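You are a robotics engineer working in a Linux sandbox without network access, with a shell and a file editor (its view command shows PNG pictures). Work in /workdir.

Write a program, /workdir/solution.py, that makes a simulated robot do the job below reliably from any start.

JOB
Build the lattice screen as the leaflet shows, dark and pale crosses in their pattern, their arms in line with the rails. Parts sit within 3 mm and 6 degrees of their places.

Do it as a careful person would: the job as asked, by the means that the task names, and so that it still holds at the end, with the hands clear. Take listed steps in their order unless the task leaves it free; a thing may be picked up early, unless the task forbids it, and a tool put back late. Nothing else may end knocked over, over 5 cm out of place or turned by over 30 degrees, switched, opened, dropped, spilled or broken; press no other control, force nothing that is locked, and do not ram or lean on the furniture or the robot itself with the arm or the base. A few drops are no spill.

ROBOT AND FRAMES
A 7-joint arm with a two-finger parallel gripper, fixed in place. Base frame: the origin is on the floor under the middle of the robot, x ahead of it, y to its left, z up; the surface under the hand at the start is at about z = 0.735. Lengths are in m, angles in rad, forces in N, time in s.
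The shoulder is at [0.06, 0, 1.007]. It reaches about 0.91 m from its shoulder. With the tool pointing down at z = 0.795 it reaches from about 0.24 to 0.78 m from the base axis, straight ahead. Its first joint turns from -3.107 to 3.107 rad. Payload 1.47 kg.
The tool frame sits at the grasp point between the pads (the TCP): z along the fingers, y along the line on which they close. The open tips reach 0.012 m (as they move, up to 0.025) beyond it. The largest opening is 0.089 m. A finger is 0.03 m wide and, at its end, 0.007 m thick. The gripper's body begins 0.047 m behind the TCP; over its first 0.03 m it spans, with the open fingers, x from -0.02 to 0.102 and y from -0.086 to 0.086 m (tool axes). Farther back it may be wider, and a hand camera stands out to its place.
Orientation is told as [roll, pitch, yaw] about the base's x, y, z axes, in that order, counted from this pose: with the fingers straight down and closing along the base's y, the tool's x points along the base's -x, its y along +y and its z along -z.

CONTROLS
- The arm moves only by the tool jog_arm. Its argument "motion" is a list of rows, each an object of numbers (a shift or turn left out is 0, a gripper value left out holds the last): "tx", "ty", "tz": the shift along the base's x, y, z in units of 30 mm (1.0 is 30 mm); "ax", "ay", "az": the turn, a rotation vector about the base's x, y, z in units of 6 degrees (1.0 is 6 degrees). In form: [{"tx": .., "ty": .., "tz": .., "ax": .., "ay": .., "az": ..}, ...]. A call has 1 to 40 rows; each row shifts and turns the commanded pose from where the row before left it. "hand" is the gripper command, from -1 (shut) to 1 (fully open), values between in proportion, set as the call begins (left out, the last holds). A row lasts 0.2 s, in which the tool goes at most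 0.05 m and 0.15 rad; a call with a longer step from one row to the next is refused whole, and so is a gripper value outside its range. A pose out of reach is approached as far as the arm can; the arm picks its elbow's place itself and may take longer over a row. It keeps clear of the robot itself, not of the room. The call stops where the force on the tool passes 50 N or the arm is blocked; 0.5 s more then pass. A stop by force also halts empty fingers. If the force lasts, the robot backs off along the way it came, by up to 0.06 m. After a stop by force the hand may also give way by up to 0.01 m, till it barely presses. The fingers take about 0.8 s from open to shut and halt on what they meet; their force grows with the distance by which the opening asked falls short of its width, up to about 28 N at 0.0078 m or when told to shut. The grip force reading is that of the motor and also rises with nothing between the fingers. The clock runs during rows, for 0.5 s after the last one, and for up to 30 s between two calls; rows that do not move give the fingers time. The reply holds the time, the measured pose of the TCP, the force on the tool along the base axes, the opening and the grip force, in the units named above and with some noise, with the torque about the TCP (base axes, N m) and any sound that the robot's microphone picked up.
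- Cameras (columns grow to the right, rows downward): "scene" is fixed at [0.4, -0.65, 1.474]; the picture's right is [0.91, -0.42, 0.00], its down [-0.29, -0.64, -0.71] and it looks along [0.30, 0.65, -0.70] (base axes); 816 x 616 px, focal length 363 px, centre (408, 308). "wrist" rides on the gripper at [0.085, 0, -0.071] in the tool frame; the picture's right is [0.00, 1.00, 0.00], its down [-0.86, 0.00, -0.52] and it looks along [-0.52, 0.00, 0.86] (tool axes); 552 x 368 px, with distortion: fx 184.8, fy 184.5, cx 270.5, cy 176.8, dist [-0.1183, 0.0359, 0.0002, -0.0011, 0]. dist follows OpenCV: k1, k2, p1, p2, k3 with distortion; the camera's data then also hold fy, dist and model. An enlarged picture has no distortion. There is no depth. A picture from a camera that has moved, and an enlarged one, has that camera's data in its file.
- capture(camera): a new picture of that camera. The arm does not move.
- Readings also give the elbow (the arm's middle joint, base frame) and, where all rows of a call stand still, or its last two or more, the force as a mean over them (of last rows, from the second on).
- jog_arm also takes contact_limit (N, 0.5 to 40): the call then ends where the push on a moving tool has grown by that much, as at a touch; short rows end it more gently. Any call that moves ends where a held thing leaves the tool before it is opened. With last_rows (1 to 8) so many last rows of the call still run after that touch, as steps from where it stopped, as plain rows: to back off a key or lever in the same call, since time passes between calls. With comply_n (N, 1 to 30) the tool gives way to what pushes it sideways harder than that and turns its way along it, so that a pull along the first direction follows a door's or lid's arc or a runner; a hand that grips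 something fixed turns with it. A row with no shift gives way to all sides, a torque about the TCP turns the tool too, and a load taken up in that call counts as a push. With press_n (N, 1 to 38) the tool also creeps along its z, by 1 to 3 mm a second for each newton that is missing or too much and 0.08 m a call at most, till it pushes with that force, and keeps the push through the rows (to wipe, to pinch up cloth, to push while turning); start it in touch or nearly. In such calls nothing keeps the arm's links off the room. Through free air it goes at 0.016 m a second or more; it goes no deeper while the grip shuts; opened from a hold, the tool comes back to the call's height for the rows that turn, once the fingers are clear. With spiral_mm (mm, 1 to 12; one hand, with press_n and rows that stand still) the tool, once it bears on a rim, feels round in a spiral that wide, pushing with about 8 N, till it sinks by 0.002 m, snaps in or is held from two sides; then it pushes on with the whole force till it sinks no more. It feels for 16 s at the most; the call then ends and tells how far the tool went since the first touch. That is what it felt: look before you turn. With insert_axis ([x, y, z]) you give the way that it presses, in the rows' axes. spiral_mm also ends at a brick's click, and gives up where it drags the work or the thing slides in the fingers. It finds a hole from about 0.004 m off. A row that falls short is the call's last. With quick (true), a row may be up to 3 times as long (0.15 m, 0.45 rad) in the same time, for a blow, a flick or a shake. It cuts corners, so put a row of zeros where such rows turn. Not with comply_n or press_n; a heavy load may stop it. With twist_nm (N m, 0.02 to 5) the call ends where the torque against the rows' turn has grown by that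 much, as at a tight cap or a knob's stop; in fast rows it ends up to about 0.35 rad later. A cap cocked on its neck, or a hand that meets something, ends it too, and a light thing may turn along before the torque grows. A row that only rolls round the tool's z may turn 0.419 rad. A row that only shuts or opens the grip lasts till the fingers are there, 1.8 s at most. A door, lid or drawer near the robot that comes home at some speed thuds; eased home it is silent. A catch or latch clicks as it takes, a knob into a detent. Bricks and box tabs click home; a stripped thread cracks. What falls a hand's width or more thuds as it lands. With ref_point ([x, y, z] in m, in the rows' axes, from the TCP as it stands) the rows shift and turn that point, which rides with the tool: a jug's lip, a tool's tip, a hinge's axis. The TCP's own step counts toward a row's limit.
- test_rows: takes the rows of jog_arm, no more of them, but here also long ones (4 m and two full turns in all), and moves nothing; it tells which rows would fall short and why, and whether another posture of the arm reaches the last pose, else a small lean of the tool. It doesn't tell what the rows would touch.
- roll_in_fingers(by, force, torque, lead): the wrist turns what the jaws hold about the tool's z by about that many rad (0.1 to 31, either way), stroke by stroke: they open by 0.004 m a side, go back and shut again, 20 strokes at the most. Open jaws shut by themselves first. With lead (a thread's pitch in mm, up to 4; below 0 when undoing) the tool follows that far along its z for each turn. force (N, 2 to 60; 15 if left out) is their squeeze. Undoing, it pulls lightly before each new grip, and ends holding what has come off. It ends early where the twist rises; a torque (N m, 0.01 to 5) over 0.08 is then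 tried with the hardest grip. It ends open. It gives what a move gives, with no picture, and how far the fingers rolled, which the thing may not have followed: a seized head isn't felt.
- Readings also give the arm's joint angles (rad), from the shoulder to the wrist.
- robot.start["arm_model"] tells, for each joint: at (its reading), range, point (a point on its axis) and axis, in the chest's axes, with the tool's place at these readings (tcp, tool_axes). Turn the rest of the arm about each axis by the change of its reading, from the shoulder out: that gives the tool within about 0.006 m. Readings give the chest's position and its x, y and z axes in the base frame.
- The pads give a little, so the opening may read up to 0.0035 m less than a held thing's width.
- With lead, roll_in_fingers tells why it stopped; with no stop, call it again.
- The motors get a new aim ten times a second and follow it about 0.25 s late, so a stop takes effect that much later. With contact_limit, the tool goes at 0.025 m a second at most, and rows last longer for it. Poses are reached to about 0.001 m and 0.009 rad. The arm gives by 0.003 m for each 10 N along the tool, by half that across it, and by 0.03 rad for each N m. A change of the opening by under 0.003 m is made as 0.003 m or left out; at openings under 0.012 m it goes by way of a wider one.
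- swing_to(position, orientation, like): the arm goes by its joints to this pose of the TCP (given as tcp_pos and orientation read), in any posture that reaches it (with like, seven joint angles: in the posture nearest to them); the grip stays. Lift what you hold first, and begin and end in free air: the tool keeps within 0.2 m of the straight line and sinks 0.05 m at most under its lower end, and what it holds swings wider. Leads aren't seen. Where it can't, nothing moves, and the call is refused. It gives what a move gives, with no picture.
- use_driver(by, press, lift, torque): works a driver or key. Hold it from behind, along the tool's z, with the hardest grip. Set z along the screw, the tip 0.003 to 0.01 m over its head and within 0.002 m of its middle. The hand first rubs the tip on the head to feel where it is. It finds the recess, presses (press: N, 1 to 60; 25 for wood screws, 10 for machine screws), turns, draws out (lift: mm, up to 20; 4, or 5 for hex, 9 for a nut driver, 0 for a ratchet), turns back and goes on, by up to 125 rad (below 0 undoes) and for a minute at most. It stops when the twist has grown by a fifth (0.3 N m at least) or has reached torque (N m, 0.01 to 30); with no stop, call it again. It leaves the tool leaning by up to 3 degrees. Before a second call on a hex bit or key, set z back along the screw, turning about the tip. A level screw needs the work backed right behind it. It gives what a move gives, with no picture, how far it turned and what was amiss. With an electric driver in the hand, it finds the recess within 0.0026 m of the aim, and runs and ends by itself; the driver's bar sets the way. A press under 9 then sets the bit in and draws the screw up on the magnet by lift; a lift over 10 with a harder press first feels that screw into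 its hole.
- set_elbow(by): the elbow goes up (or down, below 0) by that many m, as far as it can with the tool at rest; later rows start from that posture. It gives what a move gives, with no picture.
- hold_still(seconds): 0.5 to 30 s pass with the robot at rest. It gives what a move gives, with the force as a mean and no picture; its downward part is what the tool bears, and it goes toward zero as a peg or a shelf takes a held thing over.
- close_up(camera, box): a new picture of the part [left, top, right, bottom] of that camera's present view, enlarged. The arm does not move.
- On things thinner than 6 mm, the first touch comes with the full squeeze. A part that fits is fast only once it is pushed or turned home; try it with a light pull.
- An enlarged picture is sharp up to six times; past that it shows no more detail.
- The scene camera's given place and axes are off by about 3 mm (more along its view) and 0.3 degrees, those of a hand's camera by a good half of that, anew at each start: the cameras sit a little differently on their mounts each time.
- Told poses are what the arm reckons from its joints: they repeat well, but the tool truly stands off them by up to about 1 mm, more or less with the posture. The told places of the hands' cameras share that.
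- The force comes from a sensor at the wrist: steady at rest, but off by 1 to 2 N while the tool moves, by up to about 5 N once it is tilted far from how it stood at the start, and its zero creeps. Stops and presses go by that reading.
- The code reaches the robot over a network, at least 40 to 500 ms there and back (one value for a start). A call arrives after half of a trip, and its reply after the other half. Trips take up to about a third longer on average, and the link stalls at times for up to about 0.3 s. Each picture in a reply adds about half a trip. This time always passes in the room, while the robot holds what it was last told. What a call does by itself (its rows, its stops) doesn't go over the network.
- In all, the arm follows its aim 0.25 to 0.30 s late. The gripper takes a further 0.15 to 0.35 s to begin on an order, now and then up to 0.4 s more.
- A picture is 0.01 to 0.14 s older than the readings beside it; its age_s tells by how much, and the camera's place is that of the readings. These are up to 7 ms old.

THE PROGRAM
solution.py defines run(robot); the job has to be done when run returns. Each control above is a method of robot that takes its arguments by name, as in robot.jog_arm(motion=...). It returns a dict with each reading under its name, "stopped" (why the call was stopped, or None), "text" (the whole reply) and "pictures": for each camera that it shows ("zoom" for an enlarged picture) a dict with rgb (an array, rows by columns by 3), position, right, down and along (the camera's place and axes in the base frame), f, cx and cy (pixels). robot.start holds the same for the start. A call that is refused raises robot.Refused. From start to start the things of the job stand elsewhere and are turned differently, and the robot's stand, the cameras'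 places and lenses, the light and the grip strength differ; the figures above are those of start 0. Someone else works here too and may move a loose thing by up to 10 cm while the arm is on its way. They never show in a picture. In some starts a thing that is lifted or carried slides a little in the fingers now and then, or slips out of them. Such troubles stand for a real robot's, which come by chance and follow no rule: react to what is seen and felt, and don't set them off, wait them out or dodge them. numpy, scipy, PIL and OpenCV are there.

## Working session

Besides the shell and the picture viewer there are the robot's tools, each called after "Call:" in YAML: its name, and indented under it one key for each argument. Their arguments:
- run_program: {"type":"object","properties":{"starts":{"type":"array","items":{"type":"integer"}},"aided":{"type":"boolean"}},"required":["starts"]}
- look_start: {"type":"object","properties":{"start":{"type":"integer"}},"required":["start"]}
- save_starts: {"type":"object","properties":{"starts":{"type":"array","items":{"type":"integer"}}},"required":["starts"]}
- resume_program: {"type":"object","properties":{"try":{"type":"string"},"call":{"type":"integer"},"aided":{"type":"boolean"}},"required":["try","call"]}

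Start 0 reads:
clock: 0.0
tcp_pos: [0.3302, 0.4027, 0.9925]
orientation: [0.0, 0.0, 0.0]
force: [-0.1, 0.1, 0.0]
torque: [-0.01, -0.01, 0.0]
finger_gap: 0.0887
grip_force: 0.1
joint angles: [0.976, 0.035, 0.003, 1.925, 0.0, 1.18, -2.162]
elbow: [0.0948, 0.0521, 1.2981]
chest position: [-0.0001, 0.0001, 1.007]
chest axes: [[1.0, 0.0002, 0.0], [-0.0002, 1.0, 0.0], [0.0, 0.0, 1.0]]
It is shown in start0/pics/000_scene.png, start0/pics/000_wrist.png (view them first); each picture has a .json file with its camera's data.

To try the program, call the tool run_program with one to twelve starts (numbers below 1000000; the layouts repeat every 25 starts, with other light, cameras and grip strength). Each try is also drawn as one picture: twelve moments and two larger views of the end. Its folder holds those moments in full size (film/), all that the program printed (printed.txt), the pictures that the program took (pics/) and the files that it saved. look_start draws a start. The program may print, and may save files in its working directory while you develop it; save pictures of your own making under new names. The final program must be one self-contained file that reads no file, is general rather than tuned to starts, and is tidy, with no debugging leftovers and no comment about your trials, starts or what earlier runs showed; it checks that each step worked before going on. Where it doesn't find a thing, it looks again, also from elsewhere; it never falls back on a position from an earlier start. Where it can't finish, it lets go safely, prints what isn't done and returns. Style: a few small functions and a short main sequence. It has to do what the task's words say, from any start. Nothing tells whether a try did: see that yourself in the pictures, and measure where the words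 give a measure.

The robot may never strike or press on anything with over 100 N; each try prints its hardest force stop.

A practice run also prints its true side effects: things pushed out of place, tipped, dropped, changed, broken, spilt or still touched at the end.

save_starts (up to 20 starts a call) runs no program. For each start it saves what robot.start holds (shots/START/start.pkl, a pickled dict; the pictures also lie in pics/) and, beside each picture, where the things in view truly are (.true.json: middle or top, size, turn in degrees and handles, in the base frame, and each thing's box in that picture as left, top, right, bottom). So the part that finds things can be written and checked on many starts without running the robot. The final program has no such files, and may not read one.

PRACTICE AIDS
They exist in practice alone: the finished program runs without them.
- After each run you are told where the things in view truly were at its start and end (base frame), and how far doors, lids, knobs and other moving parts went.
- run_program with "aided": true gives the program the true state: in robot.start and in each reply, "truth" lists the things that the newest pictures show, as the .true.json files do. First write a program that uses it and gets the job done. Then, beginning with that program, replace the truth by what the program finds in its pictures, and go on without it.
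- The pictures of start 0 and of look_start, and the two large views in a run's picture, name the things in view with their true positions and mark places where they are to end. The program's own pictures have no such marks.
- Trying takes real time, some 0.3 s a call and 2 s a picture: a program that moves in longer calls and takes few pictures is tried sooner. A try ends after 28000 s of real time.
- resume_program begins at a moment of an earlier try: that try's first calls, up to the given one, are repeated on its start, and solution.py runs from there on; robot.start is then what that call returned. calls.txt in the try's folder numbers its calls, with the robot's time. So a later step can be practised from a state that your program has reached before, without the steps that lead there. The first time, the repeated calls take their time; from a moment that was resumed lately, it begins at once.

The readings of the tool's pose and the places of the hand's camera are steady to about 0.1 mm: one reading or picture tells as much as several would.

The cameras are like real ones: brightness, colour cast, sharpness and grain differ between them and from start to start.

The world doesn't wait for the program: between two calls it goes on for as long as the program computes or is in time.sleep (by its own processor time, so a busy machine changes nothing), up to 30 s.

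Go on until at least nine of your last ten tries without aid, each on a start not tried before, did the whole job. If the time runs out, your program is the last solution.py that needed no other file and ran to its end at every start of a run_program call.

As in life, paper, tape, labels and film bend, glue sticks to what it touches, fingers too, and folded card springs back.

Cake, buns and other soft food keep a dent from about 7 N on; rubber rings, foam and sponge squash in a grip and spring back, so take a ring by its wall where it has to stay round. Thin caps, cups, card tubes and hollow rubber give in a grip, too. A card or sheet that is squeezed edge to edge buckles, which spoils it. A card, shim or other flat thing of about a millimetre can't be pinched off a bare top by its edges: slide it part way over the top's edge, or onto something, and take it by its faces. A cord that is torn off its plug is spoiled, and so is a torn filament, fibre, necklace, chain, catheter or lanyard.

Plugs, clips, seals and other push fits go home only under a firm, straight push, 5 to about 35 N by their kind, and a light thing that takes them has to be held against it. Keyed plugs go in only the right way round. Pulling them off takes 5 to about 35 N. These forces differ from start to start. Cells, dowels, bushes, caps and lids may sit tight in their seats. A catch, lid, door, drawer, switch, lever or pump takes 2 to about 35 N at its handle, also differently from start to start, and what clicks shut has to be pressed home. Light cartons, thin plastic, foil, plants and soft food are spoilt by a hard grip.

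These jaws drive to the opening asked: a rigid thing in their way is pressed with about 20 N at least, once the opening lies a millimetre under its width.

```bash
cd /workdir; ls -laR . | head -50; cat start0/pics/*.json; nproc; python3 -c "import cv2,scipy,numpy;print(cv2.__version__,scipy.__version__,numpy.__version__)"
```

```text
.:
total 16
drwxr-xr-x  4 agent agent 4096 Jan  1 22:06 .
drwxr-xr-x 22 root  root  4096 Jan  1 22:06 ..
drwxr-xr-x  2 agent agent 4096 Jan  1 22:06 pics
drwxr-xr-x  3 agent agent 4096 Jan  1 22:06 start0

./pics:
total 8
drwxr-xr-x 2 agent agent 4096 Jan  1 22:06 .
drwxr-xr-x 4 agent agent 4096 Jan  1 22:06 ..

./start0:
total 12
drwxr-xr-x 3 agent agent 4096 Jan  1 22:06 .
drwxr-xr-x 4 agent agent 4096 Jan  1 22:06 ..
drwxr-xr-x 2 agent agent 4096 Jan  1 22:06 pics

./start0/pics:
total 1156
drwxr-xr-x 2 agent agent   4096 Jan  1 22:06 .
drwxr-xr-x 3 agent agent   4096 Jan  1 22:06 ..
-rw-r--r-- 1 agent agent    192 Jan  1  1970 000_scene.json
-rw-r--r-- 1 agent agent 827452 Jan  1  1970 000_scene.png
-rw-r--r-- 1 agent agent    272 Jan  1  1970 000_wrist.json
-rw-r--r-- 1 agent agent 333898 Jan  1  1970 000_wrist.png
{"position": [0.4, -0.65, 1.474], "right": [0.9086, -0.4177, 0.0], "down": [-0.2925, -0.6362, -0.714], "along": [0.2982, 0.6487, -0.7002], "f": 362.9, "cx": 408.0, "cy": 308.0, "age_s": 0.054}{"position": [0.2452, 0.4031, 1.064], "right": [-0.0008, 1.0, 0.0003], "down": [0.8559, 0.0006, 0.5171], "along": [0.5171, 0.0006, -0.8559], "f": 184.8, "cx": 270.5, "cy": 176.8, "fy": 184.5, "dist": [-0.1183, 0.0359, 0.0002, -0.0011, 0], "model": "radial", "age_s": 0.03}2
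4.12.0 1.16.1 2.3.5
```

View /workdir/start0/pics/000_scene.png

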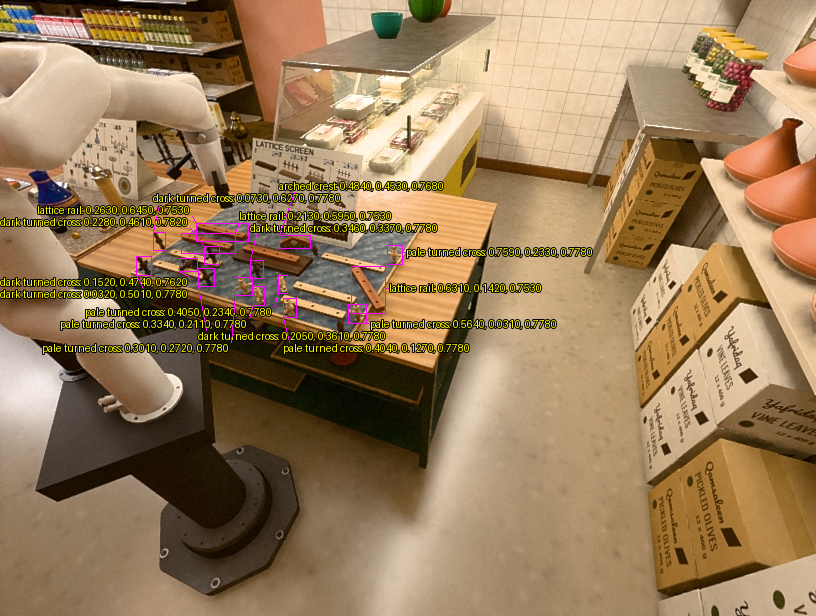

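View /workdir/start0/pics/000_wrist.png

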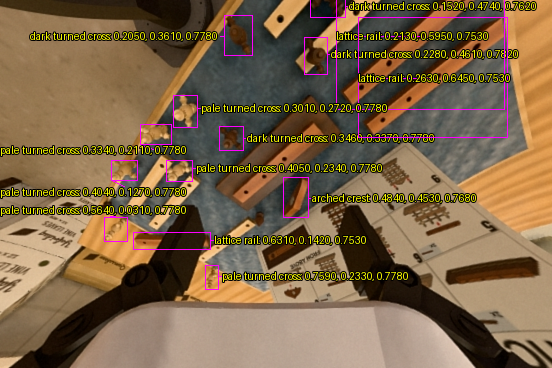

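Call:
save_starts:
  starts: [0,1,2,3,4,5,6,7,8,9,10,11]

```text
shots/0: start.pkl, pics/000_scene.true.json, pics/000_wrist.true.json
shots/1: start.pkl, pics/000_scene.true.json, pics/000_wrist.true.json
shots/2: start.pkl, pics/000_scene.true.json, pics/000_wrist.true.json
shots/3: start.pkl, pics/000_scene.true.json, pics/000_wrist.true.json
shots/4: start.pkl, pics/000_scene.true.json, pics/000_wrist.true.json
shots/5: start.pkl, pics/000_scene.true.json, pics/000_wrist.true.json
shots/6: start.pkl, pics/000_scene.true.json, pics/000_wrist.true.json
shots/7: start.pkl, pics/000_scene.true.json, pics/000_wrist.true.json
shots/8: start.pkl, pics/000_scene.true.json, pics/000_wrist.true.json
shots/9: start.pkl, pics/000_scene.true.json, pics/000_wrist.true.json
shots/10: start.pkl, pics/000_scene.true.json, pics/000_wrist.true.json
shots/11: start.pkl, pics/000_scene.true.json, pics/000_wrist.true.json
```

```bash
cd /workdir; ls -R shots/0; cat shots/0/pics/000_scene.true.json; python3 -c "
import pickle
d=pickle.load(open('shots/0/start.pkl','rb'))
for k,v in d.items():
    if k!='pictures': print(k,v)
for k,v in d['pictures'].items(): print(k,{a:(b if a!='rgb' else b.shape) for a,b in v.items()})
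"
```

```text
shots/0:
pics
start.pkl

shots/0/pics:
000_scene.json
000_scene.png
000_scene.true.json
000_wrist.json
000_wrist.png
000_wrist.true.json
{"time_s": 0.0, "things": [{"name": "dark turned cross", "centre": [0.152, 0.474, 0.762], "size": [0.048, 0.02, 0.068], "yaw": -49.0, "tilt": 86, "foot_top_z": [0.741, 0.783], "box": [179, 258, 197, 271]}, {"name": "pale turned cross", "centre": [0.564, 0.031, 0.778], "size": [0.048, 0.02, 0.068], "yaw": 135.0, "tilt": 0, "foot_top_z": [0.744, 0.812], "box": [348, 304, 366, 323]}, {"name": "pale turned cross", "centre": [0.405, 0.234, 0.778], "size": [0.048, 0.02, 0.068], "yaw": 94.0, "tilt": 0, "foot_top_z": [0.744, 0.812], "box": [278, 275, 287, 293]}, {"name": "dark turned cross", "centre": [0.228, 0.461, 0.782], "size": [0.048, 0.02, 0.068], "yaw": -150.0, "tilt": 0, "foot_top_z": [0.748, 0.816], "box": [204, 246, 219, 264]}, {"name": "lattice rail", "centre": [0.213, 0.595, 0.753], "size": [0.2, 0.026, 0.018], "yaw": -45.0, "tilt": 0, "foot_top_z": [0.744, 0.762], "box": [181, 233, 235, 253]}, {"name": "pale turned cross", "centre": [0.759, 0.233, 0.778], "size": [0.048, 0.02, 0.068], "yaw": 138.0, "tilt": 0, "foot_top_z": [0.744, 0.812], "box": [387, 245, 402, 264]}, {"name": "dark turned cross", "centre": [0.032, 0.501, 0.778], "size": [0.048, 0.02, 0.068], "yaw": -109.0, "tilt": 0, "foot_top_z": [0.744, 0.812], "box": [136, 256, 151, 275]}, {"name": "dark turned cross", "centre": [0.346, 0.337, 0.778], "size": [0.048, 0.02, 0.068], "yaw": -140.0, "tilt": 0, "foot_top_z": [0.744, 0.812], "box": [250, 260, 263, 278]}, {"name": "pale turned cross", "centre": [0.334, 0.211, 0.778], "size": [0.048, 0.02, 0.068], "yaw": -107.0, "tilt": 0, "foot_top_z": [0.744, 0.812], "box": [253, 286, 264, 305]}, {"name": "lattice rail",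 "centre": [0.263, 0.645, 0.753], "size": [0.2, 0.026, 0.018], "yaw": -45.0, "tilt": 0, "foot_top_z": [0.744, 0.762], "box": [196, 223, 248, 241]}, {"name": "dark turned cross", "centre": [0.205, 0.361, 0.778], "size": [0.048, 0.02, 0.068], "yaw": 31.0, "tilt": 0, "foot_top_z": [0.744, 0.812], "box": [198, 268, 214, 286]}, {"name": "pale turned cross", "centre": [0.404, 0.127, 0.778], "size": [0.048, 0.02, 0.068], "yaw": -138.0, "tilt": 0, "foot_top_z": [0.744, 0.812], "box": [283, 298, 296, 317]}, {"name": "pale turned cross", "centre": [0.301, 0.272, 0.778], "size": [0.048, 0.02, 0.068], "yaw": -177.0, "tilt": 0, "foot_top_z": [0.744, 0.812], "box": [235, 277, 252, 295]}, {"name": "dark turned cross", "centre": [0.073, 0.627, 0.778], "size": [0.048, 0.02, 0.068], "yaw": 102.0, "tilt": 0, "foot_top_z": [0.744, 0.812], "box": [153, 232, 165, 250]}, {"name": "lattice rail", "centre": [0.631, 0.142, 0.753], "size": [0.2, 0.026, 0.018], "yaw": -88.0, "tilt": 0, "foot_top_z": [0.744, 0.762], "box": [351, 266, 385, 313]}, {"name": "arched crest", "centre": [0.484, 0.453, 0.768], "size": [0.1, 0.014, 0.048], "yaw": -20.0, "tilt": 0, "foot_top_z": [0.744, 0.792], "box": [279, 235, 310, 248]}]}stopped None
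text clock: 0.0
tcp_pos: [0.3302, 0.4027, 0.9925]
orientation: [0.0, 0.0, 0.0]
force: [-0.1, 0.1, 0.0]
torque: [-0.01, -0.01, 0.0]
finger_gap: 0.0887
grip_force: 0.1
joint angles: [0.976, 0.035, 0.003, 1.925, 0.0, 1.18, -2.162]
elbow: [0.0948, 0.0521, 1.2981]
chest position: [-0.0001, 0.0001, 1.007]
chest axes: [[1.0, 0.0002, 0.0], [-0.0002, 1.0, 0.0], [0.0, 0.0, 1.0]]
clock 0.0
tcp_pos [0.3302, 0.4027, 0.9925]
orientation [0.0, 0.0, 0.0]
force [-0.1, 0.1, 0.0]
torque [-0.01, -0.01, 0.0]
finger_gap 0.0887
grip_force 0.1
joint angles [0.976, 0.035, 0.003, 1.925, 0.0, 1.18, -2.162]
elbow [0.0948, 0.0521, 1.2981]
chest position [-0.0001, 0.0001, 1.007]
chest axes [[1.0, 0.0002, 0.0], [-0.0002, 1.0, 0.0], [0.0, 0.0, 1.0]]
arm_model {'at': [0.97599, 0.03578, 0.00367, 1.92562, -0.00052, 1.18037, -2.16176], 'range': [[-3.05433, 3.05433], [-2.02458, 2.05949], [-3.05433, 3.05433], [-0.05236, 3.15905], [-3.05433, 3.05433], [-1.65806, 3.10669], [-3.05433, 3.05433]], 'point': [[0.06, 0.0, 0.0], [0.06, 0.0, 0.0], [0.0659, 0.0087, 0.2928], [0.0951, 0.0522, 0.2909], [0.288, 0.3397, 0.2322], [0.288, 0.3397, 0.2322], [0.3304, 0.4028, 0.1352]], 'axis': [[0.0, 0.0, 1.0], [-0.8282, 0.5604, 0.0], [0.02, 0.0296, 0.9994], [-0.8303, 0.5573, 0.0001], [0.5153, 0.7678, -0.3807], [-0.8304, 0.5572, -0.0003], [0.0002, -0.0002, -1.0]], 'slides': [False, False, False, False, False, False, False], 'tcp': [0.3304, 0.4028, -0.0146], 'tool_axes': [[-1.0, 0.0, -0.0002], [0.0, 1.0, -0.0002], [0.0002, -0.0002, -1.0]]}
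scene {'position': array([ 0.4  , -0.65 ,  1.474]), 'right': array([ 0.9086, -0.4177,  0.    ]), 'down': array([-0.2925, -0.6362, -0.714 ]), 'along': array([ 0.2982,  0.6487, -0.7002]), 'f': 362.9, 'cx': 408.0, 'cy': 308.0, 'age_s': 0.054, 'rgb': (616, 816, 3)}
wrist {'position': array([0.2452, 0.4031, 1.064 ]), 'right': array([-8.e-04,  1.e+00,  3.e-04]), 'down': array([8.559e-01, 6.000e-04, 5.171e-01]), 'along': array([ 5.171e-01,  6.000e-04, -8.559e-01]), 'f': 184.8, 'cx': 270.5, 'cy': 176.8, 'fy': 184.5, 'dist': array([-0.1183,  0.0359,  0.0002, -0.0011,  0.    ]), 'model': 'radial', 'age_s': 0.03, 'rgb': (368, 552, 3)}
```

View /workdir/shots/0/pics/000_scene.png

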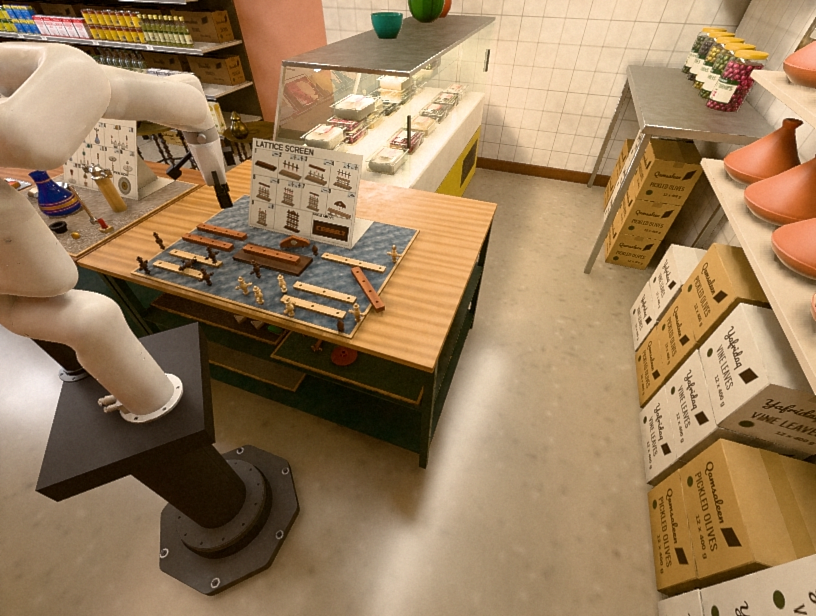

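```bash
cd /workdir; cat > solution.py <<'E'
def run(robot):
    for box in ([240,130,376,255],[245,135,310,195],[300,140,370,200],[245,175,310,240],[295,185,365,250],[120,190,430,345],[125,215,260,300],[225,225,335,305],[270,235,420,340]):
        r=robot.close_up(camera='scene',box=box)
        z=r['pictures']['zoom']
        print({k:(v if k!='rgb' else v.shape) for k,v in z.items()}, r['text'])
    r=robot.close_up(camera='wrist',box=[180,80,340,220])
    z=r['pictures']['zoom']
    print({k:(v if k!='rgb' else v.shape) for k,v in z.items()}, r['text'])
    print(r.get('truth'))
E
```

```text
(no output)
```

Call:
run_program:
  starts: [0]
  aided: true

```text
start 0: the program ran to its end; ended at 3 s after 10 calls; force stops 0; side effects: none; picture: runs/002_start0/film.png
truly, at the start (base frame, m): dark turned cross middle [0.152, 0.474, 0.762], turned -49.0 degrees; pale turned cross middle [0.564, 0.031, 0.778], turned 135.0 degrees; pale turned cross middle [0.405, 0.234, 0.778], turned 94.0 degrees; dark turned cross middle [0.228, 0.461, 0.782], turned -150.0 degrees; lattice rail middle [0.213, 0.595, 0.753], turned -45.0 degrees; pale turned cross middle [0.759, 0.233, 0.778], turned 138.0 degrees; dark turned cross middle [0.032, 0.501, 0.778], turned -109.0 degrees; dark turned cross middle [0.346, 0.337, 0.778], turned -140.0 degrees; pale turned cross middle [0.334, 0.211, 0.778], turned -107.0 degrees; lattice rail middle [0.263, 0.645, 0.753], turned -45.0 degrees; dark turned cross middle [0.205, 0.361, 0.778], turned 31.0 degrees; pale turned cross middle [0.404, 0.127, 0.778], turned -138.0 degrees; pale turned cross middle [0.301, 0.272, 0.778], turned -177.0 degrees; dark turned cross middle [0.073, 0.627, 0.778],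 turned 102.0 degrees; lattice rail middle [0.631, 0.142, 0.753], turned -88.0 degrees; arched crest middle [0.484, 0.453, 0.768], turned -20.0 degrees
truly, at the end (base frame, m): dark turned cross middle [0.152, 0.474, 0.762], turned -49.0 degrees; pale turned cross middle [0.564, 0.031, 0.778], turned 135.0 degrees; pale turned cross middle [0.405, 0.234, 0.778], turned 94.0 degrees; dark turned cross middle [0.228, 0.461, 0.782], turned -150.0 degrees; lattice rail middle [0.213, 0.595, 0.753], turned -45.0 degrees; pale turned cross middle [0.759, 0.233, 0.778], turned 138.0 degrees; dark turned cross middle [0.032, 0.501, 0.778], turned -109.0 degrees; dark turned cross middle [0.346, 0.337, 0.778], turned -140.0 degrees; pale turned cross middle [0.334, 0.211, 0.778], turned -107.0 degrees; lattice rail middle [0.263, 0.645, 0.753], turned -45.0 degrees; dark turned cross middle [0.205, 0.361, 0.778], turned 31.0 degrees; pale turned cross middle [0.404, 0.127, 0.778], turned -138.0 degrees; pale turned cross middle [0.301, 0.272, 0.778], turned -177.0 degrees; dark turned cross middle [0.073, 0.627, 0.778], turned 102.0 degrees; lattice rail middle [0.631, 0.142, 0.753], turned -88.0 degrees; arched crest middle [0.484, 0.453, 0.768], turned -20.0 degrees
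8.56e-01]), 'f': 466.8, 'cx': 304.4, 'cy': 259.2, 'age_s': 0.043, 'rgb': (372, 552, 3)} 2.53 times; it has an f, cx and cy of its own
[{'name': 'dark turned cross', 'centre': [0.152, 0.474, 0.762], 'size': [0.048, 0.02, 0.068], 'yaw': -49.0, 'tilt': 86, 'foot_top_z': [0.741, 0.783]}, {'name': 'pale turned cross', 'centre': [0.564, 0.031, 0.778], 'size': [0.048, 0.02, 0.068], 'yaw': 135.0, 'tilt': 0, 'foot_top_z': [0.744, 0.812]}, {'name': 'pale turned cross', 'centre': [0.405, 0.234, 0.778], 'size': [0.048, 0.02, 0.068], 'yaw': 94.0, 'tilt': 0, 'foot_top_z': [0.744, 0.812]}, {'name': 'dark turned cross', 'centre': [0.228, 0.461, 0.782], 'size': [0.048, 0.02, 0.068], 'yaw': -150.0, 'tilt': 0, 'foot_top_z': [0.748, 0.816]}, {'name': 'lattice rail', 'centre': [0.213, 0.595, 0.753], 'size': [0.2, 0.026, 0.018], 'yaw': -45.0, 'tilt': 0, 'foot_top_z': [0.744, 0.762]}, {'name': 'pale turned cross', 'centre': [0.759, 0.233, 0.778], 'size': [0.048, 0.02, 0.068], 'yaw': 138.0, 'tilt': 0, 'foot_top_z': [0.744, 0.812]}, {'name': 'dark turned cross', 'centre': [0.032, 0.501, 0.778], 'size': [0.048, 0.02, 0.068], 'yaw': -109.0, 'tilt': 0, 'foot_top_z': [0.744, 0.812]}, {'name': 'dark turned cross', 'centre': [0.346, 0.337, 0.778], 'size': [0.048, 0.02, 0.068], 'yaw': -140.0, 'tilt': 0, 'foot_top_z': [0.744, 0.812]}, {'name': 'pale turned cross', 'centre': [0.334, 0.211, 0.778], 'size': [0.048, 0.02, 0.068], 'yaw': -107.0, 'tilt': 0, 'foot_top_z': [0.744, 0.812]}, {'name': 'lattice rail', 'centre': [0.263, 0.645, 0.753], 'size': [0.2, 0.026, 0.018], 'yaw': -45.0, 'tilt': 0, 'foot_top_z': [0.744, 0.762]}, {'name': 'dark turned cross', 'centre': [0.205, 0.361, 0.778], 'size': [0.048, 0.02, 0.068], 'yaw': 31.0, 'tilt': 0, 'foot_top_z': [0.744, 0.812]}, {'name': 'pale turned cross', 'centre':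 [0.404, 0.127, 0.778], 'size': [0.048, 0.02, 0.068], 'yaw': -138.0, 'tilt': 0, 'foot_top_z': [0.744, 0.812]}, {'name': 'pale turned cross', 'centre': [0.301, 0.272, 0.778], 'size': [0.048, 0.02, 0.068], 'yaw': -177.0, 'tilt': 0, 'foot_top_z': [0.744, 0.812]}, {'name': 'dark turned cross', 'centre': [0.073, 0.627, 0.778], 'size': [0.048, 0.02, 0.068], 'yaw': 102.0, 'tilt': 0, 'foot_top_z': [0.744, 0.812]}, {'name': 'lattice rail', 'centre': [0.631, 0.142, 0.753], 'size': [0.2, 0.026, 0.018], 'yaw': -88.0, 'tilt': 0, 'foot_top_z': [0.744, 0.762]}, {'name': 'arched crest', 'centre': [0.484, 0.453, 0.768], 'size': [0.1, 0.014, 0.048], 'yaw': -20.0, 'tilt': 0, 'foot_top_z': [0.744, 0.792]}]
```

```bash
cd /workdir; ls -R runs/002_start0; cat runs/002_start0/printed.txt | cut -c1-400; cat runs/002_start0/calls.txt
```

```text
runs/002_start0:
calls.txt
film
film.png
pics
printed.txt
solution.py

runs/002_start0/film:
00_0s.png
01_0s.png
02_0s.png
03_0s.png
04_0s.png
05_0s.png
06_3s.png
07_3s.png
08_3s.png
09_3s.png
10_3s.png
11_3s.png

runs/002_start0/pics:
000_scene.json
000_scene.png
000_wrist.json
000_wrist.png
001_zoom.json
001_zoom.png
002_zoom.json
002_zoom.png
003_zoom.json
003_zoom.png
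004_zoom.json
004_zoom.png
005_zoom.json
005_zoom.png
006_zoom.json
006_zoom.png
007_zoom.json
007_zoom.png
008_zoom.json
008_zoom.png
009_zoom.json
009_zoom.png
010_zoom.json
010_zoom.png
{'position': array([ 0.4  , -0.65 ,  1.474]), 'right': array([ 0.9086, -0.4177,  0.    ]), 'down': array([-0.2925, -0.6362, -0.714 ]), 'along': array([ 0.2982,  0.6487, -0.7002]), 'f': 1788.2, 'cx': 900.8, 'cy': 877.2, 'age_s': 0.097, 'rgb': (616, 816, 3)} 4.93 times; it has an f, cx and cy of its own
{'position': array([ 0.4  , -0.65 ,  1.474]), 'right': array([ 0.9086, -0.4177,  0.    ]), 'down': array([-0.2925, -0.6362, -0.714 ]), 'along': array([ 0.2982,  0.6487, -0.7002]), 'f': 3725.4, 'cx': 1747.8, 'cy': 1776.1, 'age_s': 0.054, 'rgb': (616, 816, 3)} 10.27 times; it has an f, cx and cy of its own
{'position': array([ 0.4  , -0.65 ,  1.474]), 'right': array([ 0.9086, -0.4177,  0.    ]), 'down': array([-0.2925, -0.6362, -0.714 ]), 'along': array([ 0.2982,  0.6487, -0.7002]), 'f': 3725.4, 'cx': 1157.5, 'cy': 1724.8, 'age_s': 0.067, 'rgb': (616, 816, 3)} 10.27 times; it has an f, cx and cy of its own
{'position': array([ 0.4  , -0.65 ,  1.474]), 'right': array([ 0.9086, -0.4177,  0.    ]), 'down': array([-0.2925, -0.6362, -0.714 ]), 'along': array([ 0.2982,  0.6487, -0.7002]), 'f': 3438.8, 'cx': 1644.7, 'cy': 1260.4, 'age_s': 0.06, 'rgb': (616, 816, 3)} 9.48 times; it has an f, cx and cy of its own
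{'position': array([ 0.4  , -0.65 ,  1.474]), 'right': array([ 0.9086, -0.4177,  0.    ]), 'down': array([-0.2925, -0.6362, -0.714 ]), 'along': array([ 0.2982,  0.6487, -0.7002]), 'f': 3438.8, 'cx': 1147.2, 'cy': 1165.7, 'age_s': 0.103, 'rgb': (616, 816, 3)} 9.48 times; it has an f, cx and cy of its own
{'position': array([ 0.4  , -0.65 ,  1.474]), 'right': array([ 0.9086, -0.4177,  0.    ]), 'down': array([-0.2925, -0.6362, -0.714 ]), 'along': array([ 0.2982,  0.6487, -0.7002]), 'f': 955.1, 'cx': 758.1, 'cy': 414.6, 'age_s': 0.093, 'rgb': (616, 816, 3)} 2.63 times; it has an f, cx and cy of its own
{'position': array([ 0.4  , -0.65 ,  1.474]), 'right': array([ 0.9086, -0.4177,  0.    ]), 'down': array([-0.2925, -0.6362, -0.714 ]), 'along': array([ 0.2982,  0.6487, -0.7002]), 'f': 2193.3, 'cx': 1710.6, 'cy': 613.2, 'age_s': 0.087, 'rgb': (616, 816, 3)} 6.04 times; it has an f, cx and cy of its own
{'position': array([ 0.4  , -0.65 ,  1.474]), 'right': array([ 0.9086, -0.4177,  0.    ]), 'down': array([-0.2925, -0.6362, -0.714 ]), 'along': array([ 0.2982,  0.6487, -0.7002]), 'f': 2691.8, 'cx': 1357.5, 'cy': 627.0, 'age_s': 0.07, 'rgb': (616, 816, 3)} 7.42 times; it has an f, cx and cy of its own
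{'position': array([ 0.4  , -0.65 ,  1.474]), 'right': array([ 0.9086, -0.4177,  0.    ]), 'down': array([-0.2925, -0.6362, -0.714 ]), 'along': array([ 0.2982,  0.6487, -0.7002]), 'f': 1974.0, 'cx': 750.7, 'cy': 419.5, 'age_s': 0.063, 'rgb': (616, 816, 3)} 5.44 times; it has an f, cx and cy of its own
{'position': array([0.2453, 0.403 , 1.064 ]), 'right': array([-6.e-04,  1.e+00,  3.e-04]), 'down': array([8.56e-01, 4.00e-04, 5.17e-01]), 'along': array([ 5.17e-01,  6.00e-04, -8.56e-01]), 'f': 466.8, 'cx': 304.4, 'cy': 259.2, 'age_s': 0.043, 'rgb': (372, 552, 3)} 2.53 times; it has an f, cx and cy of its own
[{'name': 'dark turned cross', 'centre': [0.152, 0.474, 0.762], 'size': [0.048, 0.02, 0.068], 'yaw': -49.0, 'tilt': 86, 'foot_top_z': [0.741, 0.783]}, {'name': 'pale turned cross', 'centre': [0.564, 0.031, 0.778], 'size': [0.048, 0.02, 0.068], 'yaw': 135.0, 'tilt': 0, 'foot_top_z': [0.744, 0.812]}, {'name': 'pale turned cross', 'centre': [0.405, 0.234, 0.778], 'size': [0.048, 0.02, 0.068], 'yaw': 
1 0.1 s close_up
2 0.4 s close_up
3 0.7 s close_up
4 0.9 s close_up
5 1.2 s close_up
6 1.6 s close_up
7 1.9 s close_up
8 2.1 s close_up
9 2.4 s close_up
10 2.7 s close_up
```

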